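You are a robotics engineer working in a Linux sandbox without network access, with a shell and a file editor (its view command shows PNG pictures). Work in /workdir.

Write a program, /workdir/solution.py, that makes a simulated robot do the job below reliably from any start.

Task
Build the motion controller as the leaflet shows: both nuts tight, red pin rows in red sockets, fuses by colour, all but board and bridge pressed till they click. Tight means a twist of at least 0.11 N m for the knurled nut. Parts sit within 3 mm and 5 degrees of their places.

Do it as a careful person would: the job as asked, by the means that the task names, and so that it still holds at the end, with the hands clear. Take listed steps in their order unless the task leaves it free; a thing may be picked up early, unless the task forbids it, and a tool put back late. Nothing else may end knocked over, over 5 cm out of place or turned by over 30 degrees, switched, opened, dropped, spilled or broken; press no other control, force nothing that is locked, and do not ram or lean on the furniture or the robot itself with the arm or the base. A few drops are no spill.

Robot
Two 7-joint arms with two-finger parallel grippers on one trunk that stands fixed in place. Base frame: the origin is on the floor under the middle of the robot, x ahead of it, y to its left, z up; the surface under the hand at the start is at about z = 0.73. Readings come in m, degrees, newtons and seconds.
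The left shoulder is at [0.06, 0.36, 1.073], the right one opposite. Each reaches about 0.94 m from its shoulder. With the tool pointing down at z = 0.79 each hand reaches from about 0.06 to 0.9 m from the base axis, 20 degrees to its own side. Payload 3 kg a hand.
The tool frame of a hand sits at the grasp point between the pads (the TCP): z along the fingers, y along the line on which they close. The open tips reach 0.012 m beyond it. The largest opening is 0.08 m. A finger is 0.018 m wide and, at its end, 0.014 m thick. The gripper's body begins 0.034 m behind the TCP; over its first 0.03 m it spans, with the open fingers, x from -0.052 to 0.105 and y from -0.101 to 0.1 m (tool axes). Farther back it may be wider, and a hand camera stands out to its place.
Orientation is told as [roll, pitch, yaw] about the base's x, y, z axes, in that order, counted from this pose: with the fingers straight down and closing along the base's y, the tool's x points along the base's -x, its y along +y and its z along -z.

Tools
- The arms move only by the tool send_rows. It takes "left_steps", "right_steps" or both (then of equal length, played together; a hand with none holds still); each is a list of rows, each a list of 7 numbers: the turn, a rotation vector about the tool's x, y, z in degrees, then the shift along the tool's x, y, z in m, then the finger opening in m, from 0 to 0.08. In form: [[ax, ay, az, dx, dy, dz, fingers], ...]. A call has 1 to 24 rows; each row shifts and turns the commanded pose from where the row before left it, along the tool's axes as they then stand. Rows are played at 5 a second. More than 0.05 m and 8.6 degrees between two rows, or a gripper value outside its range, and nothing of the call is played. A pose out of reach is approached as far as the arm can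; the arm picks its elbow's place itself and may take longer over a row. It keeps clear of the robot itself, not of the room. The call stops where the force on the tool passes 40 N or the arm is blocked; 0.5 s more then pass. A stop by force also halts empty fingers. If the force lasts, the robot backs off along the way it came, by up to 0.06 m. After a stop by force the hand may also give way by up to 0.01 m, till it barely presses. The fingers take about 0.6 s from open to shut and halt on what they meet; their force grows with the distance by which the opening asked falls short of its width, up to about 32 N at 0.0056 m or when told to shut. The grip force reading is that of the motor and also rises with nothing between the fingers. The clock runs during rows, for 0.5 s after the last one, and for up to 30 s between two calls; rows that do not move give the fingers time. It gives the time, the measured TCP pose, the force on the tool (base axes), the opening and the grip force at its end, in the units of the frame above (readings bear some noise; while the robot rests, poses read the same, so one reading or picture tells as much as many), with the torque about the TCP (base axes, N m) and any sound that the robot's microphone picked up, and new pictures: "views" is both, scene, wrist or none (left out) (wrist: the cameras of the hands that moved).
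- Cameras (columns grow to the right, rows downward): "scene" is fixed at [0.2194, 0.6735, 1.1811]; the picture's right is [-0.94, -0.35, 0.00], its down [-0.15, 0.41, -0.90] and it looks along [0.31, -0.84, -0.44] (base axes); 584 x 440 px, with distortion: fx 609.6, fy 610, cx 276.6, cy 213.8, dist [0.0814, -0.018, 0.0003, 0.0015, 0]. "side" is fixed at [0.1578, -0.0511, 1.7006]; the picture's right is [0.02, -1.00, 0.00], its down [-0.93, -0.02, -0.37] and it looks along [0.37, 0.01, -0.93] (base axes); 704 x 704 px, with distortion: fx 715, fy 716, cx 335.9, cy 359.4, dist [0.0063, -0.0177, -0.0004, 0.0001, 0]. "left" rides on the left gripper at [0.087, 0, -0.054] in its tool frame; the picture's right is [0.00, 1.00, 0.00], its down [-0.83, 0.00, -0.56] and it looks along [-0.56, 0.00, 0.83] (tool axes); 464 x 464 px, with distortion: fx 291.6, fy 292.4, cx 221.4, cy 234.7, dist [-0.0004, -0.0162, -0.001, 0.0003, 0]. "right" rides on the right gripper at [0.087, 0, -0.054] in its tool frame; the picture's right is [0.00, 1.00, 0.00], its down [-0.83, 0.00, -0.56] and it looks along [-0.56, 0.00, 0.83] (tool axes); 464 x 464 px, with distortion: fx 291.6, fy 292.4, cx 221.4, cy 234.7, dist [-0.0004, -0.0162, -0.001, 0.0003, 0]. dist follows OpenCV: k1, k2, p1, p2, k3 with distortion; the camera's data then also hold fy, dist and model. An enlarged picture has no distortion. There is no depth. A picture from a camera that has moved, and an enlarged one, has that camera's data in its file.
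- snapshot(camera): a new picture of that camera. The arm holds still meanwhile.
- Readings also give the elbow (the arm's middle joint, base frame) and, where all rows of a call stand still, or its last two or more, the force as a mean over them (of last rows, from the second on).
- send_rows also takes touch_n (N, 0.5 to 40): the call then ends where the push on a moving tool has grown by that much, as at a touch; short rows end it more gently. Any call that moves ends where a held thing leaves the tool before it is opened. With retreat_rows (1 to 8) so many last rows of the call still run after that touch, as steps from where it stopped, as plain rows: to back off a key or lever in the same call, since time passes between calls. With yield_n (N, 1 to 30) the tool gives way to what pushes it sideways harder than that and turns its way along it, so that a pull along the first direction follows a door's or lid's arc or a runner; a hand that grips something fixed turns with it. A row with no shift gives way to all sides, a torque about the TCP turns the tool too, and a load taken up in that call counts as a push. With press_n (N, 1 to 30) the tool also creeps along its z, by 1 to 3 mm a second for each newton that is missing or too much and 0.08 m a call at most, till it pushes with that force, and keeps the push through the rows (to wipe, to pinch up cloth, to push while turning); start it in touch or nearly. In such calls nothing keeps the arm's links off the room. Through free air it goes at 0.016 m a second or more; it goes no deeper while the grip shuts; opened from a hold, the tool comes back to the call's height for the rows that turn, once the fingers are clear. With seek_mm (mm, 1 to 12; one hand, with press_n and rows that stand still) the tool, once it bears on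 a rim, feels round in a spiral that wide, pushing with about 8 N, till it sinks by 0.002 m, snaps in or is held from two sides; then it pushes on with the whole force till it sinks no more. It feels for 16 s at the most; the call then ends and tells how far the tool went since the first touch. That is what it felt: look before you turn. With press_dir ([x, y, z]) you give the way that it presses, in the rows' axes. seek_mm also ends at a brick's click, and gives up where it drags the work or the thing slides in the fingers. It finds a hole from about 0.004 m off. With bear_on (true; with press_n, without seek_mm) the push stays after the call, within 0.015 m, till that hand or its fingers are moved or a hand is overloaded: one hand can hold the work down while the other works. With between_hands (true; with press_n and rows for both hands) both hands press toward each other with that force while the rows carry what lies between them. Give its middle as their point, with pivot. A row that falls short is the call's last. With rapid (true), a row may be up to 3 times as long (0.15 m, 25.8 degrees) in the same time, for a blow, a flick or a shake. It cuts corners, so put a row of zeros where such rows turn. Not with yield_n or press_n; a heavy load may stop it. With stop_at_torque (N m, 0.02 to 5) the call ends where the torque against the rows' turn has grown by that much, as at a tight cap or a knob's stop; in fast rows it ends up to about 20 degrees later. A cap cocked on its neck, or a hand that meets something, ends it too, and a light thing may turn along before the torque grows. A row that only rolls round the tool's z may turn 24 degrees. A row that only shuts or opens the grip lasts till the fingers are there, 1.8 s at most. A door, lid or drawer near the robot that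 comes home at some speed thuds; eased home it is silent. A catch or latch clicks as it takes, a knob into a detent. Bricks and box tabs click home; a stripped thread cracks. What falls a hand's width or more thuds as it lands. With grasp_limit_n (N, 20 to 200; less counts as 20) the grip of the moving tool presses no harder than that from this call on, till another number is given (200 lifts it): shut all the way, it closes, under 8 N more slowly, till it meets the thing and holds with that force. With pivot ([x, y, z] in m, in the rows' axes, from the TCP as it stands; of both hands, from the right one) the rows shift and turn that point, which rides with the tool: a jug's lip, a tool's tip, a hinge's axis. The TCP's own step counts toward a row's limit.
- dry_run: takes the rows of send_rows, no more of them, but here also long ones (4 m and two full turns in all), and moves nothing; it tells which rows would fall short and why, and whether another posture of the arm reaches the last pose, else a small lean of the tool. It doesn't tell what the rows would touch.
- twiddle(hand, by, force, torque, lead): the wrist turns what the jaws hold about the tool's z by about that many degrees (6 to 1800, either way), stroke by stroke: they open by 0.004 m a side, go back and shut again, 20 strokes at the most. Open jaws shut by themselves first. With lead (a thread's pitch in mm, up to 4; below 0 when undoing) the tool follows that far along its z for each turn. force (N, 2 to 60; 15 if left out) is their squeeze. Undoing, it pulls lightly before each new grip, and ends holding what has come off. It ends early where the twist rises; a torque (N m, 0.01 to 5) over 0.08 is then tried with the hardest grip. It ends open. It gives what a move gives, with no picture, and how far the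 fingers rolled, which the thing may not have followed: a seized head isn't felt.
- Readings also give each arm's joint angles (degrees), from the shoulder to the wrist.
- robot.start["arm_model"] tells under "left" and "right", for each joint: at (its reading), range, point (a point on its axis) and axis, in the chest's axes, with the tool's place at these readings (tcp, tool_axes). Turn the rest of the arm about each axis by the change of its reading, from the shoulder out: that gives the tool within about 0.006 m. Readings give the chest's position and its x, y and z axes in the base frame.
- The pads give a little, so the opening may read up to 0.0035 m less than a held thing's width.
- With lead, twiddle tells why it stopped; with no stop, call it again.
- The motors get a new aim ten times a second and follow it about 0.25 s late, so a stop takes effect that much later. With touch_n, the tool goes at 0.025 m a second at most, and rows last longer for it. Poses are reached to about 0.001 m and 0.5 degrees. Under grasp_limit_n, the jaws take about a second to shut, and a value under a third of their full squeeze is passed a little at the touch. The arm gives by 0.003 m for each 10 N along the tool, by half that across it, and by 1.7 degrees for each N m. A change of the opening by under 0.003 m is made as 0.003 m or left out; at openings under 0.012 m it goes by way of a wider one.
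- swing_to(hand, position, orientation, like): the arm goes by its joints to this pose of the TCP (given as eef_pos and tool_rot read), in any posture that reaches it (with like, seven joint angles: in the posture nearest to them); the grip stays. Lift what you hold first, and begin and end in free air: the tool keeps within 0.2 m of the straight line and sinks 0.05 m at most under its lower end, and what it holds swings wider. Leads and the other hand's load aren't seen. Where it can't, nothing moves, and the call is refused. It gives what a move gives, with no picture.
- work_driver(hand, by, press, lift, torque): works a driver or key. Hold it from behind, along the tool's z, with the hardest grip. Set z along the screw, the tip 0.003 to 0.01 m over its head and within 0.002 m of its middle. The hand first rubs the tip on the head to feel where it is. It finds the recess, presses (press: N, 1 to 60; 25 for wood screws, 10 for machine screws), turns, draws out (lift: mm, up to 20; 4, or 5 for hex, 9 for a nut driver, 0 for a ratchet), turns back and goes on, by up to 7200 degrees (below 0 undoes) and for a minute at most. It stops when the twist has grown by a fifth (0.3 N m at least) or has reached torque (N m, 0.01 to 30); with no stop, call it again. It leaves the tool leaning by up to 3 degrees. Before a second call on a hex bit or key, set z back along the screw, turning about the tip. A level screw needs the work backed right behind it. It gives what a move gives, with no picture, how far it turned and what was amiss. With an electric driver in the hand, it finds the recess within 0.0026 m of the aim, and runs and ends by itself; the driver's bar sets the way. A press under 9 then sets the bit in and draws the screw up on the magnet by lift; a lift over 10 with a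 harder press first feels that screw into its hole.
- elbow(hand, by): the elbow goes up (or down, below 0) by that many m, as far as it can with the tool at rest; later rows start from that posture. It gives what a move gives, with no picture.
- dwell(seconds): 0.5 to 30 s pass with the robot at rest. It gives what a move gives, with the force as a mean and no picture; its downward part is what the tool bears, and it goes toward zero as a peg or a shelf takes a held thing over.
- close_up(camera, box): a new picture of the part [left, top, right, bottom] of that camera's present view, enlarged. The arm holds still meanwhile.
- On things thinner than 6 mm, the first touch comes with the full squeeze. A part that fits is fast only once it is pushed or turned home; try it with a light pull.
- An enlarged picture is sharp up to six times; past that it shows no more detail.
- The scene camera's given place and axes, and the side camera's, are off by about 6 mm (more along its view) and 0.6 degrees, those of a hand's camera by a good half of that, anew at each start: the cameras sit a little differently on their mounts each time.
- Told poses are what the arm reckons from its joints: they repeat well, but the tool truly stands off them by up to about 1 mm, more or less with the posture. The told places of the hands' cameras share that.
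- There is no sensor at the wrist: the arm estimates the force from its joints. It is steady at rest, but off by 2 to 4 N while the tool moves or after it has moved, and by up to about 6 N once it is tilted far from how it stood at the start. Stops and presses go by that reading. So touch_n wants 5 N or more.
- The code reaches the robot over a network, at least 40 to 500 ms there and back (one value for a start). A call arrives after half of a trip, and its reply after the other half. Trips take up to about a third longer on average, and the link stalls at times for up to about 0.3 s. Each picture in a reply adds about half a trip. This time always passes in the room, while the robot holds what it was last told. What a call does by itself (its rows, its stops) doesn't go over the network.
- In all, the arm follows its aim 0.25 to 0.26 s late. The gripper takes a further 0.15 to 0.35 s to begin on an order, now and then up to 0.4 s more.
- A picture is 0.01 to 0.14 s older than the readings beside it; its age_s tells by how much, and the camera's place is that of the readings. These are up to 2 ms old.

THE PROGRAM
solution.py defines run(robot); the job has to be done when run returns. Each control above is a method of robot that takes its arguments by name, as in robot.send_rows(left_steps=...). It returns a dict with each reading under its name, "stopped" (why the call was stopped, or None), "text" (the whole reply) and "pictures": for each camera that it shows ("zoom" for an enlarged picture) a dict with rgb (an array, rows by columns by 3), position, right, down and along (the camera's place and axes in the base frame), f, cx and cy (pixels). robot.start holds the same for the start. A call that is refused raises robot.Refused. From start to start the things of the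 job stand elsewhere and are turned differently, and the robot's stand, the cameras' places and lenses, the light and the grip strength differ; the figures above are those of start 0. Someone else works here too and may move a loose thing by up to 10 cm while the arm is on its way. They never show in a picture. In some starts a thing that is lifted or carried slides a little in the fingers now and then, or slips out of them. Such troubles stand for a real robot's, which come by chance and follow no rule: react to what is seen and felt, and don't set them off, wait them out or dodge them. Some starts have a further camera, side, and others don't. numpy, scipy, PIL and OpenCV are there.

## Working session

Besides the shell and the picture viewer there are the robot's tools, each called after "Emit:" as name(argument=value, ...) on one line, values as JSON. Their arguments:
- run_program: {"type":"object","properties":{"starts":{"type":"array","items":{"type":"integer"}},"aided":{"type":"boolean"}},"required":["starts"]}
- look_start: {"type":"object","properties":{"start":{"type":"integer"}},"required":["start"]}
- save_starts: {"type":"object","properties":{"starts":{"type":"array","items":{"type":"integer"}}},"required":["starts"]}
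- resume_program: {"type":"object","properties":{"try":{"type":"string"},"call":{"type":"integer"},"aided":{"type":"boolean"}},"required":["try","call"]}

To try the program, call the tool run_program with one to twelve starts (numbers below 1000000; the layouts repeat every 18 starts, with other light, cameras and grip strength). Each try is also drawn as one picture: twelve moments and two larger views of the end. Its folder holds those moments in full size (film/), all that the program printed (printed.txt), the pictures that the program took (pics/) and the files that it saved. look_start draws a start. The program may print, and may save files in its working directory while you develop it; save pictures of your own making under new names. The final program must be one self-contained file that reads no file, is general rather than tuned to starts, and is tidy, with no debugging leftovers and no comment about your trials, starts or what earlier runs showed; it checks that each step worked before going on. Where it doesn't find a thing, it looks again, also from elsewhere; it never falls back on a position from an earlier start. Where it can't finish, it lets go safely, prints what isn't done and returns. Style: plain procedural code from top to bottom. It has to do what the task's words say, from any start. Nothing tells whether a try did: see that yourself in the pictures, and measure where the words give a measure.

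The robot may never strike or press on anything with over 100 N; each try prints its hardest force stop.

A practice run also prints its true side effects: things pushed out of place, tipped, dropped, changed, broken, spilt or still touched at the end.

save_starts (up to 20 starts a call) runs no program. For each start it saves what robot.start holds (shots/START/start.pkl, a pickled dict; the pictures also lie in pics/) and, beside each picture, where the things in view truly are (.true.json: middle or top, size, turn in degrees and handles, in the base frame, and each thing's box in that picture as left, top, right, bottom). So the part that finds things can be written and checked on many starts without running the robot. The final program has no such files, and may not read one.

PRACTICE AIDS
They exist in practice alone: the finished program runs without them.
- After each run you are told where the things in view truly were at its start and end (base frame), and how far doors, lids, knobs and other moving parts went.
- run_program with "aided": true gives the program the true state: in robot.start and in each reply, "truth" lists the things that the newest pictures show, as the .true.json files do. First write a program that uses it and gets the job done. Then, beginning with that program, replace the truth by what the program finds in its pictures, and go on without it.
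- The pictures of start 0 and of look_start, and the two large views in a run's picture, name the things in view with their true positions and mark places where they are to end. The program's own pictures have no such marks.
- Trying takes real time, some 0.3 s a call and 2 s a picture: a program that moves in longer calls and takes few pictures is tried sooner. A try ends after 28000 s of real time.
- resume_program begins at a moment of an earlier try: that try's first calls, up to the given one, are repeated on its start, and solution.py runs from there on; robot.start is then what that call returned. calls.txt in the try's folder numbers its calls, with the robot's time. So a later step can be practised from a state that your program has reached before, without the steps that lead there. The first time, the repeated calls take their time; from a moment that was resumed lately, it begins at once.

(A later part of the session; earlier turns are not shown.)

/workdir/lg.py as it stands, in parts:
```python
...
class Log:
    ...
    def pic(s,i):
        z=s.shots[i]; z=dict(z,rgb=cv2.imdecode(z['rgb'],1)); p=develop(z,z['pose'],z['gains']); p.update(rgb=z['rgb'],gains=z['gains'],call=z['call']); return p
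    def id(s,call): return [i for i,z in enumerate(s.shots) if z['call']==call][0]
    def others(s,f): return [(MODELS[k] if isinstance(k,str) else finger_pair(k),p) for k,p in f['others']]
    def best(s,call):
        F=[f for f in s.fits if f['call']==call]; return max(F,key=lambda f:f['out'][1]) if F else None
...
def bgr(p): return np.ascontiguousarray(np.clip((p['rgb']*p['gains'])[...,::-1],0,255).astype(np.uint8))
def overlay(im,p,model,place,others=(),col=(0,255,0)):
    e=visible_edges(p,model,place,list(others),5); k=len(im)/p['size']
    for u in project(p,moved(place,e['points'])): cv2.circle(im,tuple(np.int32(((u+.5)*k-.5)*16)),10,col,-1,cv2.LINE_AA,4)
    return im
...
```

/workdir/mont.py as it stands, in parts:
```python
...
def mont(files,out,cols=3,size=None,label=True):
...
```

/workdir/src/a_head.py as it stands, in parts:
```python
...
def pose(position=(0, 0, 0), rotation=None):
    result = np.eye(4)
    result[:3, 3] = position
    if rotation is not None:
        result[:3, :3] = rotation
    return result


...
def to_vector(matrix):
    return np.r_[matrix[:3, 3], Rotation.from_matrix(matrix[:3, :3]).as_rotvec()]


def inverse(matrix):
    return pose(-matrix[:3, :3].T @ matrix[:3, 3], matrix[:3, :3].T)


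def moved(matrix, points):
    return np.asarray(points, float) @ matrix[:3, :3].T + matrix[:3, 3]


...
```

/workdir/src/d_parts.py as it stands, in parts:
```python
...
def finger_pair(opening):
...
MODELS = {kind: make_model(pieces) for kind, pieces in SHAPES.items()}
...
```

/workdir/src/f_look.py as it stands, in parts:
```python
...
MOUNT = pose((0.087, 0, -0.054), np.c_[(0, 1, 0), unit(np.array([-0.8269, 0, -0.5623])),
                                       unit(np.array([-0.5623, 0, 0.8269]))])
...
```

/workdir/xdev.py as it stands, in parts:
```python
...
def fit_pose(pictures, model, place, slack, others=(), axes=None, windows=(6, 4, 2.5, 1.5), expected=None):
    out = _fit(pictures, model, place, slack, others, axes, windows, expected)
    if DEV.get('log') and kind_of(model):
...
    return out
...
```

```bash
cd /workdir && cat src/i_measure.py src/j_handle.py; cat xdev.py xf.py x3.py build.py lib.py ed.py
```

```text
# ---------------------------------------------------------------------------------------------
# Measuring parts from near by
# ---------------------------------------------------------------------------------------------

def scene_round(thing, hand):
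    """What may hide the thing or lie behind it: the fingers and the things near it."""
    centre = centre_of(thing["kind"], thing["pose"])
    own = joined() if thing["kind"] == "controller" else [thing]
    near = [other for other in things if all(other is not one for one in own) and other["pose"] is not None
            and np.linalg.norm(centre_of(other["kind"], other["pose"]) - centre)
            < 0.04 + (size_of(other["kind"]) + size_of(thing["kind"])) / 2]
    hands = [one for one in HANDS if one == hand or np.linalg.norm(arms[one]["at"][:3, 3] - centre) < 0.1]
    return [fingers_seen(one) for one in hands] + [(MODELS[other["kind"]], other["pose"]) for other in near]


def spun(kind, place, rotation):
    """The pose after a turn, given in the base frame, about the part's middle."""
    centre = centre_of(kind, place)
    return pose(centre) @ rotation @ pose(-centre) @ place


def identify(pictures, thing, hand, candidates, radius, slack, axes=None, normal=(0, 0, 1), tries=2):
    """The pose, at or near the thing's own or a candidate, that fits the pictures best, and its score."""
    model, others = MODELS[thing["kind"]], scene_round(thing, hand)
    detail = 130 if thing["kind"] in LARGE else 50
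    matches = best_matches(pictures[-1], model, candidates, radius, others, normal, detail)[:tries] if radius else []
    fits = []
    for guess in [thing["pose"]] + [match[2] for match in matches]:
        place, edges = fit_pose(pictures, model, guess, slack, others, axes, windows=(8, 6, 4, 2.5, 1.5))
        colours = best_matches(pictures[-1], model, [place], 0, others, normal, detail)[0][1]
        fits.append((place, edges * np.clip(0.75 + colours, 0.4, 1), edges + colours / 2))
    return max(fits, key=lambda fit: fit[2])[:2]


def measure_loose(hand, thing, earlier=()):
    """The pose of a part that rests on the table, and the pictures; None if it isn't where it was."""
    kind, place = thing["kind"], thing["pose"]
    reach = 0.003 if earlier else 0.012
    pictures = [*earlier, look_at(hand, outline(kind, place), reach + 0.003)]
    turns = (0,) if earlier or SYMMETRY.get(kind) == 15 else range(-8, 9, 2) if kind in LARGE else range(0, 360, 10)
    candidates = [spun(kind, place, turn("z", angle)) for angle in turns]
    place, score = identify(pictures, thing, hand, candidates, reach, (3, 3, 0.6, 0.6, 0.6, 6))
    return (place if score > 0.42 else None), pictures


def measure_held(hand, earlier=()):
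    """Finds how the part sits in the fingers; says whether it is there."""
    arm = arms[hand]
    thing = arm["thing"]
    picture = look_at(hand, outline(thing["kind"], arm["at"] @ arm["held"]), 0.008)
    tool = arm["at"]
    thing["pose"] = tool @ arm["held"]
    angles = (0, 3, -3) if thing["kind"] in LARGE else (0, 7, -7, 15, -15)
    candidates = [tool @ turn("y", angle) @ arm["held"] for angle in angles]
    place, score = identify([picture], thing, hand, candidates, 0.007, (1.0, 0.3, 3, 1, 5, 1), tool[:3, :3], tool[:3, 0])
    if score > 0.42:
        thing["pose"], arm["held"] = place, inverse(tool) @ place
    return score > 0.42


def joined():
    """The power supply and all that is seated on it."""
    return [thing for thing in things if thing["seated"] or thing["kind"] == "power supply"]


def controller():
    """What has been built so far, as one thing."""
    supply, parts = all_of("power supply")[0], [thing for thing in things if thing["seated"]]
    pieces = SHAPES["power supply"][:-len(VENTS) if parts else None]
    pieces += [(colour, moved(inverse(supply["pose"]) @ thing["pose"], points * MM) / MM) for thing in parts
               for colour, points in SHAPES[thing["kind"]] if points[:, 2].max() > 0]
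    if len(pieces) != len(MODELS.get("controller", dict(colour=()))["colour"]):
        MODELS["controller"] = make_model(pieces)
    return dict(kind="controller", pose=supply["pose"])


def move_controller(place):
    change = place @ inverse(all_of("power supply")[0]["pose"])
    for thing in joined():
        thing["pose"] = change @ thing["pose"]


def measure_supply():
    """Finds the power supply exactly, and which way round it stands."""
    whole = controller()
    centre = whole["pose"][:3, 3]
    hand = "right" if centre[1] < 0 else "left"
    pictures = []
    for aside in (0.05, -0.05):
        swing(hand, viewpoint(centre + (-0.12, aside, 0.22), 0, 5))
        pictures.append(look_at(hand, outline("controller", whole["pose"]), 0.02))
        candidates = [spun("controller", whole["pose"], turn("z", half + angle))
                      for half in (0, 180) for angle in np.arange(-6, 6.1, 1.5)]
        place, score = identify(pictures, whole, hand, candidates, 0.02, (3, 3, 1, 0.3, 0.3, 2), tries=4)
        if score > 0.42:
            whole["pose"] = place
    if score <= 0.42:
        raise Trouble("the power supply could not be measured")
    move_controller(place)


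def measure_controller(hand, seat, reach):
    """Measures the controller again, with a closer look at a seat; says whether it is where it was."""
    whole = controller()
    pictures = [look_at(hand, outline("controller", whole["pose"]))]
    if reach < 0.002 and not (arms[hand]["thing"] and arms[hand]["thing"]["kind"] in LARGE):
        pictures.append(look_at(hand, moved(seat, SIGNS * (0.028, 0.028, 0.005))))
    place, score = identify(pictures[::-1], whole, hand, [whole["pose"]], reach, (2, 2, 1, 0.2, 0.2, 0.7))
    if score > 0.42:
        move_controller(place)
    return score > 0.42


# ---------------------------------------------------------------------------------------------
# Picking parts up, passing them over and putting them down
# ---------------------------------------------------------------------------------------------

def is_holding(hand, width):
    gap = float(reading(hand, "finger_gap"))
    return max(width - 4.5 * MM, 1.2 * MM) < gap < width + 2 * MM


def close_on(hand, thing, place, grip):
    """Shuts the fingers on a part; says whether they have it."""
    arm = arms[hand]
    held = inverse(arm["at"]) @ place
    set_fingers(hand, 0)
    if not is_holding(hand, grip["width"]):
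        set_fingers(hand, opened(grip, PICK_PLAY))
        return False
    # The pads bring the part to their middle and square it up.
    error = to_vector(held @ grip["pose"]) * (1, 0, 1, 0, 1, 0)
    arm.update(thing=thing, held=from_vector(error) @ inverse(grip["pose"]), width=grip["width"])
    return True


def let_go(hand, play):
    arm = arms[hand]
    set_fingers(hand, opened(arm, play))
    arm.update(thing=None, held=None)


def nearest_twin(kind, place, expected):
    return min((place @ twin["pose"] for twin in alike(kind, dict(pose=np.eye(4)))),
               key=lambda one: apart(one, expected)[1])


def pick(thing, way):
    """Takes the part off the table; says False if it lies otherwise than the plan supposed."""
    hand, grip, kind, planned = way["hand"], way["grip"], thing["kind"], thing["pose"]
    swing(hand, way["start"], way["angles"])
    set_fingers(hand, opened(grip, PICK_PLAY))
    pictures = ()
    for back in (0.02, 0.0):
        place, pictures = measure_loose(hand, thing, pictures)
        if place is None:
            raise Trouble(f"the {kind} is not where it was")
        thing["pose"] = nearest_twin(kind, place, planned)
        if apart(thing["pose"], planned)[1] > 12:
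            return False
        tool = thing["pose"] @ grip["pose"]
        if back:
            slide(hand, tool @ shift(z=-back))
    slide(hand, tool, step=0.007, touch_n=8)
    if not close_on(hand, thing, thing["pose"], grip):
        slide(hand, tool @ shift(z=-BACK))
        raise Trouble(f"the fingers missed the {kind}")
    slide(hand, raised(tool, 0.008), raised(tool, LIFT), step=0.012)
    if not (is_holding(hand, grip["width"]) and measure_held(hand)):
        raise Trouble(f"the {kind} is not in the hand")
    return True


def put_down(spot, way):
    hand = way["hand"]
    arm = arms[hand]
    thing = arm["thing"]
    swing(hand, way["start"], way["angles"])
    measure_held(hand)
    tool = spot @ inverse(arm["held"])
    slide(hand, raised(tool, 0.02), step=0.02)
    slide(hand, raised(tool, 0.005), step=0.012)
    slide(hand, raised(tool, -0.002), step=0.002, touch_n=5)
    let_go(hand, PICK_PLAY)
    thing["pose"] = spot
    slide(hand, tool @ shift(z=-0.01), tool @ shift(z=-BACK), step=0.012)


def pass_over(giver, taken, meeting):
    """The other hand takes the part out of the giver's fingers."""
    taker, thing = OTHER[giver], arms[giver]["thing"]
    kind = thing["kind"]
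    swing(giver, meeting["place"] @ inverse(arms[giver]["held"]), meeting["angles"][giver])
    if not measure_held(giver):
        raise Trouble(f"the {kind} is not in the hand")
    set_fingers(taker, opened(taken, PICK_PLAY))
    swing(taker, thing["pose"] @ taken["pose"] @ shift(z=-BACK), meeting["angles"][taker])
    pictures = []
    for reach, back in ((0.008, 0.02), (0.003, 0.0)):
        pictures.append(look_at(taker, outline(kind, thing["pose"]), reach + 0.003))
        axes = arms[taker]["at"][:3, :3]
        place, score = identify(pictures, thing, taker, [thing["pose"]], reach, (2, 2, 1.5, 2, 2, 2), axes, axes[:, 2])
        if score <= 0.42:
            raise Trouble(f"the {kind} is not seen in the other hand")
        thing["pose"] = place
        slide(taker, place @ taken["pose"] @ shift(z=-back), step=0.015 if back else 0.007, **({} if back else dict(touch_n=8)))
    if not close_on(taker, thing, place, taken):
        raise Trouble(f"the fingers missed the {kind}")
    let_go(giver, PICK_PLAY)
    slide(giver, arms[giver]["at"] @ shift(z=-0.012), arms[giver]["at"] @ shift(z=-BACK), step=0.012)
    park(giver)
    if not (is_holding(taker, taken["width"]) and measure_held(taker)):
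        raise Trouble(f"the {kind} is not in the hand")


# ---------------------------------------------------------------------------------------------
# Seating parts
# ---------------------------------------------------------------------------------------------

# How far above its seat a part begins to meet what it is seated on (mm).
ENTRY = {"board": 12, "nut": 10.4, "driver": 6, "block": 8, "radio": 6, "post": 12.3, "bridge": 10.3, "fan": 6,
         **dict.fromkeys(FUSES, 6.5)}


def bring_over(hand, base, offset, way):
    """Brings the part in the hand just above its seat; gives the pose that the tool has once it is home."""
    arm = arms[hand]
    kind = arm["thing"]["kind"]
    entry = ENTRY[kind] * MM

    def home():
        return base["pose"] @ offset @ way["twin"] @ inverse(arm["held"])

    swing(hand, way["start"], way["angles"])
    for reach, height in ((0.006, entry + 0.006), (0.0, entry + 0.002)):
        if not measure_held(hand):
            raise Trouble(f"the {kind} is not in the hand")
        if not measure_controller(hand, base["pose"] @ offset, reach):
            raise Trouble("the controller is not where it was")
        slide(hand, raised(home(), height), step=0.012 if reach else 0.003)
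    return home()


def press_home(hand, tool, force):
    arm = arms[hand]
    down = (arm["at"][:3, :3].T @ (0, 0, -1)).tolist()
    rows = {hand + "_steps": [[0.0] * 6 + [arm["opening"]]] * 5}
    settle(hand, state["robot"].send_rows(**rows, press_n=force, seek_mm=3, press_dir=down))
    return arm["at"][:3, 3] - tool[:3, 3]


import pickle, time, os, sys
np.set_printoptions(precision=2, suppress=True, linewidth=170)
DEV = dict(calls=0, say=False, shots=[], fits=[], draw=True)
class Proxy:
    def __init__(s, robot): s._r = robot; s.Refused = robot.Refused; s.start = robot.start
    def __getattr__(s, name):
        f = getattr(s._r, name)
        def call(**k):
            r = f(**k); DEV['calls'] += 1
            if name == 'close_up':
                z = dict(r['pictures']['zoom']); DEV['rgb'] = z['rgb']; z['rgb'] = cv2.imencode('.png', z['rgb'])[1]
                DEV['shots'].append(dict(z, hand=k['camera'], call=DEV['calls']))
            else:
                if r.get('stopped'): print('  #%d %s STOPPED: %s' % (DEV['calls'], name, r['stopped'].split(';')[0]))
                extra = {a: b for a, b in r.items() if not a.startswith(('left_', 'right_', 'chest', 'time_s', 'text', 'pictures', 'stopped', 'right joints', 'left joints'))}
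                if extra: print('  #%d' % DEV['calls'], extra)
                if DEV['say']:
                    print('  #%d %s' % (DEV['calls'], name), ' | '.join(l for l in r['text'].splitlines() if not l.startswith(('left_', 'right_', 'chest', 'time_s'))))
            return r
        return call
_take = take_picture
def take_picture(hand, box):
    p = _take(hand, box); p['id'] = len(DEV['shots']) - 1; DEV['shots'][-1].update(pose=p['pose'], gains=arms[hand]['gains']); return p
_fit = fit_pose
def kind_of(model): return next((k for k, m in MODELS.items() if m is model), None)
def fit_pose(pictures, model, place, slack, others=(), axes=None, windows=(6, 4, 2.5, 1.5), expected=None):
    out = _fit(pictures, model, place, slack, others, axes, windows, expected)
    if DEV.get('log') and kind_of(model):
        DEV['fits'].append(dict(model=model if kind_of(model) == 'controller' else None, ids=[p['id'] for p in pictures], kind=kind_of(model), start=place, slack=slack, axes=axes, out=out, call=DEV['calls'],
                                others=[(kind_of(m) or -2 * m['high'][0, 1], p) for m, p in others]))
    return out
def _wrap(name, show):
    f = globals()[name]
    def g(*a, **k):
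        pre = show(a, k, None, None); out = f(*a, **k); show(a, k, out, pre); return out
    globals()[name] = g
def delta(a, b):
    v = to_vector(inverse(a) @ b); return np.r_[v[:3] / MM, np.degrees(v[3:])].round(1)
_wrap('identify', lambda a, k, out, pre: a[1]['pose'] if out is None else print('  #%d %s %s %s %.2f' % (DEV['calls'], sys._getframe(2).f_code.co_name, a[2], delta(pre, out[0]), out[1])))
def checkpoint(name):
    keep = {k: v for k, v in state.items() if k not in ('robot', 'reply')}
    pickle.dump(dict(things=things, arms=arms, state=keep, calls=DEV['calls']), open(f'cp_{name}.pkl', 'wb'))
    print('CHECKPOINT', name, 'call', DEV['calls'], 'time', state['reply']['time_s'])
def restore(robot, path):
    cv2.setNumThreads(1); d = pickle.load(open(path, 'rb')); things[:] = d['things']; arms.update(d['arms']); state.update(d['state'], robot=Proxy(robot), reply=robot.start); DEV.update(calls=d['calls'], log=True)
def finish():
    pickle.dump(dict(shots=DEV['shots'], fits=DEV['fits']), open('log.pkl', 'wb'))
def fetch(kind, base, at, index=0):
    thing = [t for t in all_of(kind) if not t['seated']][index]; base = all_of(base)[0]; offset = pose(np.array(at) * MM)
    for _ in range(4):
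        E = ways_to_seat(thing, base['pose'] @ offset); around = surroundings(thing)
        plan = best_plan(kind, thing['pose'], E, around)
        if plan is None:
            plan = moving_plan(thing, E, around); print(kind, 'moving', plan['pick']['hand'], plan['spot'][:3, 3])
            if pick(thing, plan['pick']): put_down(plan['spot'], plan['drop'])
            continue
        print(kind, plan['pick']['hand'], 'meeting' in plan, round(plan['cost'], 1))
        if pick(thing, plan['pick']): break
    if 'meeting' in plan: pass_over(plan['pick']['hand'], plan['taken'], plan['meeting'])
    hand = plan['ending']['hand']
    return thing, hand, bring_over(hand, base, offset, plan['ending']), base, offset
def report(hand, tool, what=''):
    print('   ', what, 'off', ((arms[hand]['at'][:3, 3] - tool[:3, 3]) / MM).round(1), delta(tool, arms[hand]['at'])[3:], 'F', reading(hand, 'force'), 'T', reading(hand, 'wrist_torque'), 'gap', reading(hand, 'finger_gap'))
def push(hand,tool,force,**k):
    arm = arms[hand]; down = (arm["at"][:3, :3].T @ (0, 0, -1)).tolist()
    settle(hand, state["robot"].send_rows(**{hand + "_steps": [[0.0] * 6 + [arm["opening"]]] * 6}, press_n=force, press_dir=down, **k)); report(hand,tool,f'press {force}')
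def run(robot):
    restore(robot, '/workdir/runs/019_start0/cp_done3.pkl')
    try:
      for i,j in ((9,0),(12,1),(15,0),(16,0),(17,0),(18,0),(19,0)):
        thing, hand, tool, base, offset = fetch(*STEPS[i],j); state['tool']=tool; checkpoint(f'over{i}')
        slide(hand, raised(tool, -0.002), step=0.002, touch_n=5); report(hand, tool)
        for force in (8,13,18,24,30) if i!=18 else (6,):
            if 'heard' in state['reply']: break
            push(hand,tool,force)
        measure_held(hand)
        let_go(hand, SEAT_PLAY); slide(hand, raised(arms[hand]['at'], 0.02)); thing.update(pose=base['pose'] @ offset, seated=True)
        look_at(hand,outline(thing['kind'],thing['pose']),0.01)
        checkpoint(f'done{i}')
    finally: finish()
import glob,sys
def source(extra=None,upto='z'):
    s=''.join(open(f).read() for f in sorted(glob.glob('/workdir/src/*.py')) if f.split('/')[-1][0]<=upto)
    if extra: s+='\n'+open(extra).read()
    return s.rstrip()+'\n'
if __name__=='__main__':
    open('/workdir/solution.py','w').write(''.join([source()]+['\n\n'+open(f).read() for f in sys.argv[1:]]))
import glob as _g
for _f in sorted(_g.glob('/workdir/src/*.py')): exec(compile(open(_f).read(),_f,'exec'))
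import pickle,time,json
from mont import mont
np.set_printoptions(precision=3,suppress=True,linewidth=170)
import re
def sub(f,a,b):
    s=open(f).read(); assert a in s,(f,a); open(f,'w').write(s.replace(a,b))
def between(f,a,b,new):
    s=open(f).read(); i=s.index(a); j=s.index(b,i+1) if b else len(s); open(f,'w').write(s[:i]+new+s[j:])
```

View /workdir/start0/pics/000_side.png

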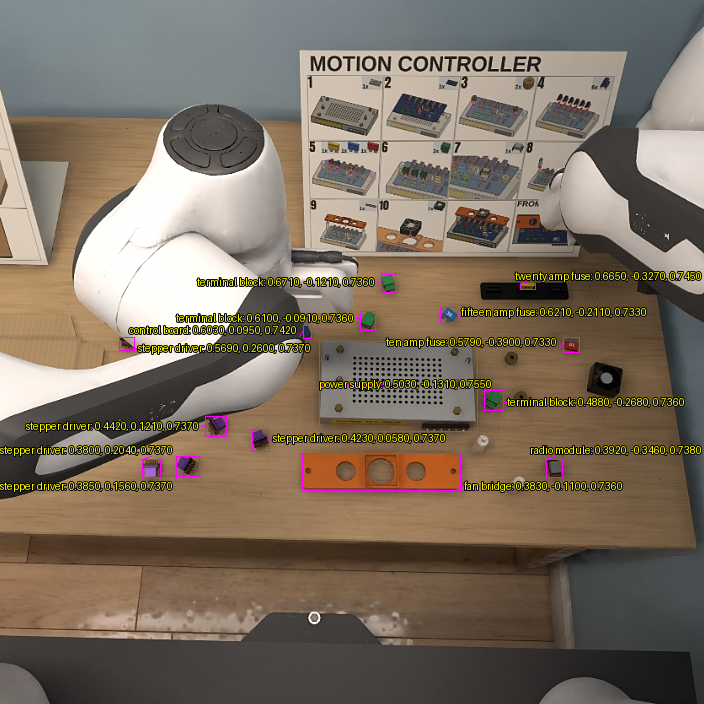

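```bash
cd /workdir && cat lg.py t7.py t8.py truth.py shape.py mont.py; ls runs runs/020_start0 shots | head -100; ls v | head -80
```

```text
from lib import *
import sys
class Log:
    def __init__(s,run):
        f=glob.glob(f'/workdir/runs/{run}*/log.pkl'); assert len(f)==1,f
        d=pickle.load(open(f[0],'rb')); s.shots,s.fits=d['shots'],d['fits']
    def pic(s,i):
        z=s.shots[i]; z=dict(z,rgb=cv2.imdecode(z['rgb'],1)); p=develop(z,z['pose'],z['gains']); p.update(rgb=z['rgb'],gains=z['gains'],call=z['call']); return p
    def id(s,call): return [i for i,z in enumerate(s.shots) if z['call']==call][0]
    def others(s,f): return [(MODELS[k] if isinstance(k,str) else finger_pair(k),p) for k,p in f['others']]
    def best(s,call):
        F=[f for f in s.fits if f['call']==call]; return max(F,key=lambda f:f['out'][1]) if F else None
    def show(s,call,draw=True,size=464):
        p=s.pic(s.id(call)); im=bgr(p); im=cv2.resize(im,(size,size),interpolation=cv2.INTER_CUBIC)
        f=s.best(call) or s.best(call+1)
        if f and draw: overlay(im,p,f.get('model') or MODELS[f['kind']],f['out'][0],s.others(f))
        cv2.putText(im,f"#{call} "+(f"{f['kind']} {f['out'][1]:.2f}" if f else ''),(4,14),0,0.5,(255,255,255)); return im
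import glob
def bgr(p): return np.ascontiguousarray(np.clip((p['rgb']*p['gains'])[...,::-1],0,255).astype(np.uint8))
def overlay(im,p,model,place,others=(),col=(0,255,0)):
    e=visible_edges(p,model,place,list(others),5); k=len(im)/p['size']
    for u in project(p,moved(place,e['points'])): cv2.circle(im,tuple(np.int32(((u+.5)*k-.5)*16)),10,col,-1,cv2.LINE_AA,4)
    return im
if __name__=='__main__':
    L=Log(sys.argv[1]); ims=[L.show(abs(int(c)),int(c)>0) for c in sys.argv[2:]]
    mont(ims,'v/a.jpg',min(3,len(ims)) if len(ims)!=4 else 2,464)
import sys
from lib import *
def setup(n):
    d=pickle.load(open(f'v/lay{n}.pkl','rb')); things.clear()
    things.extend(dict(kind=k,pose=p,seated=False) for k,p in d['things'])
    state.update(table=0.73,wall=d['wall'],leaflets=d['leaflets'],room=np.vstack([TABLE,d['wall'],d['leaflets']]))
def tilt(T): return np.degrees(np.arccos(-T[2,2]))
if __name__=='__main__':
  for n in map(int,sys.argv[1:]):
    setup(n); t0=time.process_time(); line=f'{n}:'; first=[t['pose'] for t in things]
    for kind,base,at in STEPS:
        seat=all_of(base)[0]['pose']@pose(np.array(at)*MM)
        th=[t for t in all_of(kind) if not t['seated']][0]
        t=time.process_time(); around=surroundings(th); nm=kind[:3]
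        E=ways_to_seat(th,seat)
        if not E: line+=f' {nm}:NOSEAT'
        else:
            p=best_plan(kind,th['pose'],E,around); tag=''
            if p is None:
                m=moving_plan(th,E,around)
                if not m:
                    now=[t['pose'] for t in things]
                    for t_,f in zip(things,first): t_['pose']=f
                    m=moving_plan(th,E,around); tag='early'
                    if not m: tag=f'{len(ways_to_lift(kind,th["pose"],surroundings(th)))}'
                    for t_,f in zip(things,now): t_['pose']=f
                if m: tag+=f"m{m['pick']['hand'][0]}"; p=best_plan(kind,m['spot'],E,around)
            if p is None: line+=f' {nm}:NOPLAN{tag}'
            else: line+=f" {nm}:{tag}{p['pick']['hand'][0].upper()}{'>' if 'meeting' in p else ''}{p['cost']:.0f}"+(f"l{p['ending']['grip']['cost']*10:.0f}" if p['ending']['grip']['cost']>1 else '')
        if time.process_time()-t>5: line+=f'({time.process_time()-t:.0f}s)'
        th.update(pose=seat,seated=True)
    print(line,f'{time.process_time()-t0:.0f}s',flush=True)
from t7 import *
def draw(n,size=900,centre=(0.55,-0.1),span=0.9):
    im=np.full((size,size,3),255,np.uint8)
    px=lambda P: np.int32(np.c_[size/2-(P[:,1]-centre[1])*size/span,size/2-(P[:,0]-centre[0])*size/span])
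    for l in state['room'][1:]: cv2.polylines(im,[cv2.convexHull(px(corners_of(l[None])))],True,(200,200,200))
    for t in things:
        m=MODELS[t['kind']]
        for lo,hi in zip(m['low'],m['high']): cv2.polylines(im,[cv2.convexHull(px(moved(t['pose'],np.where(SIGNS<0,lo,hi))))],True,(0,0,0))
        cv2.putText(im,t['kind'][:3],tuple(px(t['pose'][None,:3,3])[0]+(8,-8)),0,0.4,(0,0,255))
    return im
if __name__=='__main__':
    ims=[]
    for n,kind,i in ((0,'block',1),(2,'blue fuse',0),(9,'blue fuse',0),(12,'blue fuse',0)):
        setup(n); ims.append(draw(n,500,all_of(kind)[i]['pose'][:2,3],0.3))
    mont(ims,'v/a.jpg',2,500)
import json,glob
def things(s):
    out=[]
    for f in sorted(glob.glob(f'/workdir/shots/{s}/pics/*.true.json')):
        for t in json.load(open(f))['things']:
            if not any(o['name']==t['name'] and o['centre']==t['centre'] for o in out): out.append(t)
    return out
if __name__=='__main__':
    for s in range(18):
        T=things(s)
        print(s,' | '.join(f"{t['name'].split()[0][:5]} {t['centre'][0]:.2f},{t['centre'][1]:.2f} y{t['yaw']:.0f} t{t['tilt']}" for t in sorted(T,key=lambda t:t['name'])))
    print({(t['name'],tuple(t['size'])) for s in range(18) for t in things(s)})
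from lg import *
def draw(p,model,place,others=[],scale=2,spacing=2.5,img=None,col=(0,255,0)):
    if img is None: img=cv2.resize(bgr(p),None,fx=scale,fy=scale,interpolation=cv2.INTER_CUBIC)
    e=visible_edges(p,model,place,others,spacing)
    for u,v in (project(p,moved(place,e['points']))+0.5)*scale-0.5:
        img[int(round(v)),int(round(u))]=col
    return img
def shapefit(fn,par,groups,fixed=(),windows=(6,4,3,2,1.5,1.5),camsig=0.0003,posesig=None,others=None,spacing=4,verbose=True):
    """groups: list of [pictures, place]"""
    names=[k for k in par if k not in fixed]; par0=dict(par); par=dict(par)
    pics=[(g,p) for g,(ps,_) in enumerate(groups) for p in ps]
    places=[g[1].copy() for g in groups]; cams=np.zeros((len(pics),3))
    corners=lambda q: np.vstack([c for _,c in fn(**q)])*MM
    start=[x.copy() for x in places]
    for w in windows:
        model=make_model(fn(**par)); c0=corners(par)
        dc=np.array([corners({**par,k:par[k]+0.01})-c0 for k in names]).reshape(len(names),len(c0),3)/0.01
        n=len(names)+6*len(groups)+3*len(pics); A=[];B=[];W=[]
        for i,(g,p) in enumerate(pics):
            q=dict(p,pose=shift(*cams[i])@p['pose'])
            e=visible_edges(q,model,places[g],others or [],spacing)
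            if len(e['points'])<5: continue
            P=moved(places[g],e['points']); px=project(q,P)
            off,wt=find_edges(q,px,e,w)
            G=np.stack([((project(q,P+1e-5*a)-px)*e['normal']).sum(1)/1e-5 for a in np.eye(3)],1)
            Gl=G@places[g][:3,:3]; J=np.zeros((len(px),n)); ed=model['edges'][e['edge']]; s=e['share'][:,None]
            for k in range(len(names)): J[:,k]=((dc[k][ed[:,0]]*(1-s)+dc[k][ed[:,1]]*s)*Gl).sum(1)
            o=len(names)+6*g; J[:,o:o+3]=Gl; J[:,o+3:o+6]=np.cross(e['points'],Gl)
            o=len(names)+6*len(groups)+3*i; J[:,o:o+3]=-G
            A.append(J);B.append(off);W.append(wt)
        A=np.vstack(A);B=np.concatenate(B);W=np.concatenate(W)
        sig=np.r_[np.full(len(names),0.5),np.tile(posesig if posesig is not None else [0.01]*3+[0.1]*3,len(groups)),np.full(3*len(pics),camsig)]
        cur=np.r_[[par[k]-par0[k] for k in names],np.concatenate([to_vector(inverse(a)@b) for a,b in zip(start,places)]),cams.ravel()]
        x=np.zeros(n)
        for it in range(8):
            r=B-A@x; ww=W/(1+(r/(w*(0.6 if it<3 else 0.25)))**2)/2
            H=A.T@(A*ww[:,None])+np.diag(1/sig**2)
            x=np.linalg.solve(H,A.T@(ww*B)-cur/sig**2)
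        for k,d in zip(names,x): par[k]+=d
        for g in range(len(groups)): places[g]=places[g]@from_vector(x[len(names)+6*g:][:6])
        cams+=x[len(names)+6*len(groups):].reshape(-1,3)
    sd=np.sqrt(np.diag(np.linalg.inv(H)))
    if verbose:
        print('median resid',np.median(np.abs(r[W>0.5])).round(2),'inl',((np.abs(r)<1)*W).sum()/len(W))
        print(', '.join(f'{k}={par[k]:.2f}({s:.2f})' for k,s in zip(names,sd)))
        for pl in places: print(pl[:3,3]*1000,Rotation.from_matrix(pl[:3,:3]).as_euler('xyz',degrees=True))
        print('cams',np.round(cams*1000,1).tolist())
    out=[(dict(p,pose=shift(*cams[i])@p['pose']),places[g]) for i,(g,p) in enumerate(pics)]
    return par,places,out
def tri(obs):
    """obs: list of (index,u,v) -> point"""
    A=np.zeros((3,3));b=np.zeros(3)
    for i,u,v in obs:
        d=unit(rays(D[i],[u,v]));M=np.eye(3)-np.outer(d,d);A+=M;b+=M@D[i]['pose'][:3,3]
    return np.linalg.solve(A,b)
def kabsch(A,B):
    A=np.array(A,float);B=np.array(B,float)
    R=Rotation.align_vectors(B-B.mean(0),A-A.mean(0))[0].as_matrix()
    return pose(B.mean(0)-R@A.mean(0),R)
def show(out,model,name,idx=None,cols=3,scale=1.3,others=[]):
    mont([draw(p,model,pl,others,scale=scale) for k,(p,pl) in enumerate(out) if idx is None or k in idx],name,cols)
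import sys,cv2,numpy as np,os
def mont(files,out,cols=3,size=None,label=True):
    ims=[]
    for f in files:
        i=cv2.imread(f) if isinstance(f,str) else f.copy()
        if size: i=cv2.resize(i,(size,int(size*i.shape[0]/i.shape[1])),interpolation=cv2.INTER_CUBIC if size>i.shape[1] else cv2.INTER_AREA)
        if label and isinstance(f,str): cv2.putText(i,os.path.basename(f)[:-4],(3,14),0,0.5,(0,255,255),1)
        ims.append(i)
    H=max(i.shape[0] for i in ims);W=max(i.shape[1] for i in ims)
    rows=(len(ims)+cols-1)//cols
    g=np.zeros((rows*H,cols*W,3),np.uint8)
    for k,i in enumerate(ims): g[k//cols*H:k//cols*H+i.shape[0],k%cols*W:k%cols*W+i.shape[1]]=i
    cv2.imwrite(out,g,[cv2.IMWRITE_JPEG_QUALITY,92])
if __name__=='__main__':
    mont(sys.argv[4:],sys.argv[1],int(sys.argv[2]),int(sys.argv[3]))
runs:
002_start0
003_start0
004_start0
005_start0
006_start0
007_start1
007_start2
007_start3
008_start0
008_start1
008_start2
008_start3
009_start10
009_start4
009_start5
009_start6
009_start7
009_start8
009_start9
010_start11
010_start12
010_start13
010_start14
010_start15
010_start16
010_start17
010_start8
011_start0
012_start0
013_start0
014_start0
015_start0
016_start0
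017_start0
018_start0
019_start0
020_start0

runs/020_start0:
calls.txt
cp_done12.pkl
cp_done9.pkl
cp_over12.pkl
cp_over9.pkl
film
film.png
log.pkl
pics
printed.txt
solution.py

shots:
0
1
10
11
12
13
14
15
16
17
2
3
4
5
6
7
8
9
a.jpg
b.jpg
c.jpg
lay0.pkl
lay1.pkl
lay10.pkl
lay11.pkl
lay12.pkl
lay13.pkl
lay14.pkl
lay15.pkl
lay16.pkl
lay17.pkl
lay2.pkl
lay3.pkl
lay4.pkl
lay5.pkl
lay6.pkl
lay7.pkl
lay8.pkl
lay9.pkl
p1.txt
p2.txt
s0.jpg
s1.jpg
s10.jpg
s11.jpg
s12.jpg
s13.jpg
s14.jpg
s15.jpg
s16.jpg
s17.jpg
s2.jpg
s3.jpg
s4.jpg
s5.jpg
s6.jpg
s7.jpg
s8.jpg
s9.jpg
sides0.jpg
sides1.jpg
sides2.jpg
```

```bash
cd /workdir && export OMP_NUM_THREADS=1 OPENBLAS_NUM_THREADS=1 && cat runs/020_start0/printed.txt | head -70
```

```text
red fuse right True 6.8
  #102 measure_loose right [-0.7  0.1  2.6  0.3  0.1 -0.1] 0.84
  #104 measure_loose right [ 0.1 -0.4  0.1 -0.9 -0.1 -0.1] 0.73
  #108 measure_held right [-0.1  0.5 -0.6  0.2  0.2  0.1] 0.82
  #113 measure_held right [-0.   0.3 -0.3  0.1  0.3  0.2] 0.92
  #116 pass_over left [ 3.2 -0.3  1.1 -0.5 -1.2 -0.3] 0.87
  #118 pass_over left [ 0.4  0.   0.2  0.3 -0.9  0. ] 0.84
  #124 measure_held left [ 2.2  0.2 -0.   2.  -5.7 -0.1] 0.68
  #126 measure_held left [ 0.3  0.1  0.2  0.7  0.2 -0.2] 0.75
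  #127 measure_controller left [ 0.2  0.5 -0.3 -0.1  0.1 -0.1] 0.79
  #130 measure_held left [-0.4 -0.  -0.3 -0.1  0.1 -0.1] 0.72
  #132 measure_controller left [-0.1 -0.1 -0.3  0.2  0.1 -0. ] 0.80
CHECKPOINT over9 call 133 time 168.5
  #134 send_rows STOPPED: stopped in row 3 (left hand): the force on the tool changed by as much as was asked
     off [ 1.1 -0.4  8.5] [0.  0.1 0.1] F [-0.4 -0.2  0.2] T [-0.19  0.06 -0.01] gap 0.0044
    press 8 off [ 1.5 -0.6  8.4] [0.3 0.  0.1] F [0.6 0.8 7.9] T [-0.09  0.09  0.01] gap 0.0044
    press 13 off [ 1.5 -1.8  6.9] [0.3 0.1 0.1] F [-0.8  0.  12.7] T [-0.09  0.18 -0.05] gap 0.0044
    press 18 off [ 1.5 -3.5  4.9] [0.4 0.1 0.2] F [-0.3 -1.4 17.1] T [ 0.03  0.14 -0.04] gap 0.0044
    press 24 off [ 1.5 -3.8  4.6] [0.5 0.1 0.2] F [-0.5 -1.5 23. ] T [ 0.12  0.16 -0.02] gap 0.0044
    press 30 off [ 2.5 -4.7  3.6] [0.5 0.1 0.4] F [-1.2 -1.4 30.3] T [ 0.17  0.22 -0.11] gap 0.0044
  #140 measure_held left [-5.4 -0.3  1.1  0.2 15.9 -0.9] 0.53
CHECKPOINT done9 call 143 time 182.2
block right True 4.2
  #148 measure_loose right [ 1.3  0.4 -0.8  0.   1.1 -0. ] 1.00
  #150 measure_loose right [-0.  -0.  -0.8 -0.1 -0.  -0.1] 0.79
  #154 measure_held right [ 0.1  0.   1.8 -1.6 -0.   0.1] 0.79
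  #157 measure_held right [ 0.  -0.3  0.5 -0.1  0.3  0.1] 0.90
  #160 pass_over left [ 0.7  1.8 -3.3  1.6  0.   0.1] 0.98
  #162 pass_over left [-0.1 -0.1 -0.7  0.1  0.2 -0.1] 0.86
  #168 measure_held left [ 0.3  0.1 -0.1  0.2 -0.1 -0.1] 1.00
  #170 measure_held left [-0.3  0.   0.2  0.2 -0.   0. ] 1.00
  #171 measure_controller left [ 0.1  0.   0.1 -0.1 -0.1  0.1] 0.80
  #173 measure_held left [-0.  -0.  -0.  -0.2 -0.1 -0.1] 0.99
  #175 measure_controller left [ 0.2  0.3  0.3 -0.2 -0.1 -0. ] 0.72
CHECKPOINT over12 call 176 time 229.2
  #177 send_rows STOPPED: stopped in row 6 (left hand): the force on the tool changed by as much as was asked
     off [0.3 0.5 1.9] [ 0.1  0.  -0.2] F [-0.7  1.2  1.7] T [-0.2  -0.03 -0.03] gap 0.0121
    press 8 off [0.5 0.3 1.8] [ 0.1  0.  -0.1] F [-2.3  3.   8. ] T [-0.15 -0.02 -0.04] gap 0.0121
    press 13 off [0.4 0.3 1.7] [-0.1 -0.1 -0.2] F [-0.9  2.6 11.5] T [-0.16 -0.06 -0.01] gap 0.0121
  #180 {'heard': 'snap'}
    press 18 off [-0.1  0.5  0.7] [-0.1 -0.2 -0.2] F [-6.4  7.2 19.4] T [-0.22 -0.03  0.01] gap 0.0121
  #181 measure_held left [ 0.1  0.   0.   0.1  0.  -0. ] 0.97
CHECKPOINT done12 call 184 time 239.2
radio left False 2.8
Traceback (most recent call last):
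  File "solution.py", line 1752, in run
    thing, hand, tool, base, offset = fetch(*STEPS[i],j); state['tool']=tool; checkpoint(f'over{i}')
                                      ~~~~~^^^^^^^^^^^^^
  File "solution.py", line 1737, in fetch
    if pick(thing, plan['pick']): break
       ~~~~^^^^^^^^^^^^^^^^^^^^^
  File "solution.py", line 1577, in pick
    swing(hand, way["start"], way["angles"])
    ~~~~~^^^^^^^^^^^^^^^^^^^^^^^^^^^^^^^^^^^
  File "solution.py", line 850, in swing
    raise Trouble(f"the {hand} arm has no free way")
<run_path>.Trouble: the left arm has no free way
```

```bash
cd /workdir && export OMP_NUM_THREADS=1 OPENBLAS_NUM_THREADS=1 && python3 lg.py 020 113 116 118 124 130 140
```

```text
(no output)
```

View /workdir/v/a.jpg

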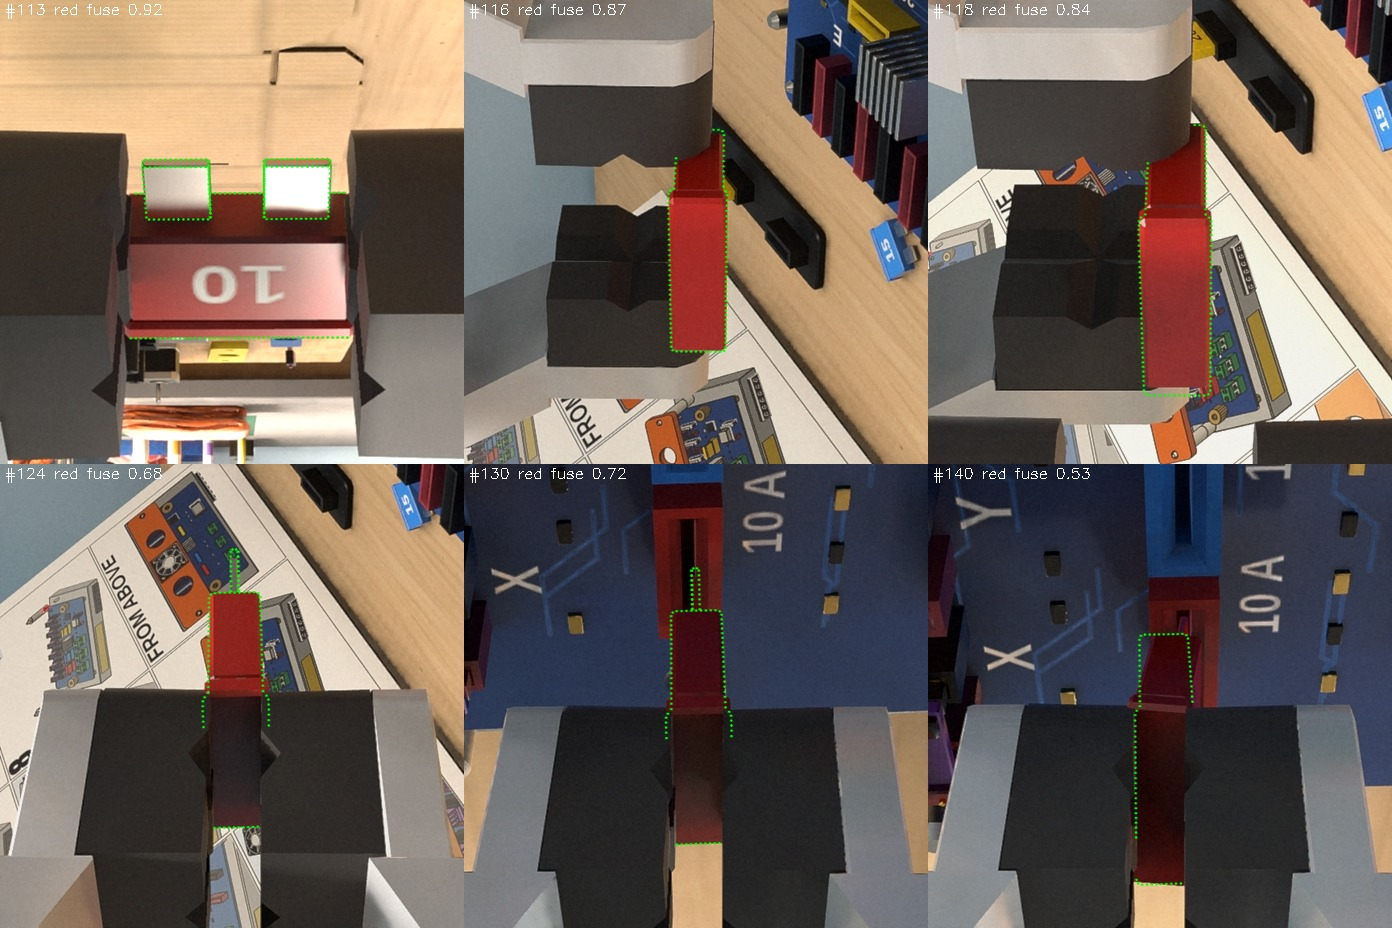

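```bash
cd /workdir && export OMP_NUM_THREADS=1 OPENBLAS_NUM_THREADS=1 && cat > t10.py <<'E'
from lg import *
ims=[]
for run,calls in (('020',(116,118,160,162)),):
  L=Log(run)
  for c in calls:
    f=L.best(c); p=L.pic(L.id(c)); O=L.others(f)
    fing=[(i,o) for i,o in enumerate(f['others']) if not isinstance(o[0],str)]
    for i,(k,pl) in fing:
        if np.linalg.norm(moved(pl,MOUNT[:3,3])-p['pose'][:3,3])<0.02: continue
        m=finger_pair(k); rest=[o for j,o in enumerate(O) if j!=i]+[(MODELS[f['kind']],f['out'][0])]
        d=f['out'][0]@inverse(f['start'])
        g=pose(f['out'][0][:3,3]-f['start'][:3,3])@pl
        q,s=fit_pose([p],m,g,(2,2,2,.5,.5,.5),rest,windows=(10,8,6,4,2.5,1.5))
        print(c,k,s,to_vector(inverse(pl)@q)*[1e3,1e3,1e3,57,57,57])
        im=cv2.resize(bgr(p),(700,700),interpolation=cv2.INTER_CUBIC); overlay(im,p,m,q,rest); ims.append(im)
mont(ims,'v/a.jpg',2,700)
E
python3 t10.py
```

```text
116 0.0172 0.3619246861924686 [-0.015  1.183  0.227  0.284  0.273 -0.469]
118 0.0172 0.21377672209026127 [ 1.444 -2.906 -0.143  0.757  0.256 -0.429]
160 0.0163 0.5123152709359606 [ 4.729  3.569 -0.291 -0.552  0.157 -0.03 ]
162 0.0163 0.387434554973822 [ 3.52   2.64  -0.339 -0.507  0.035 -0.423]
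```

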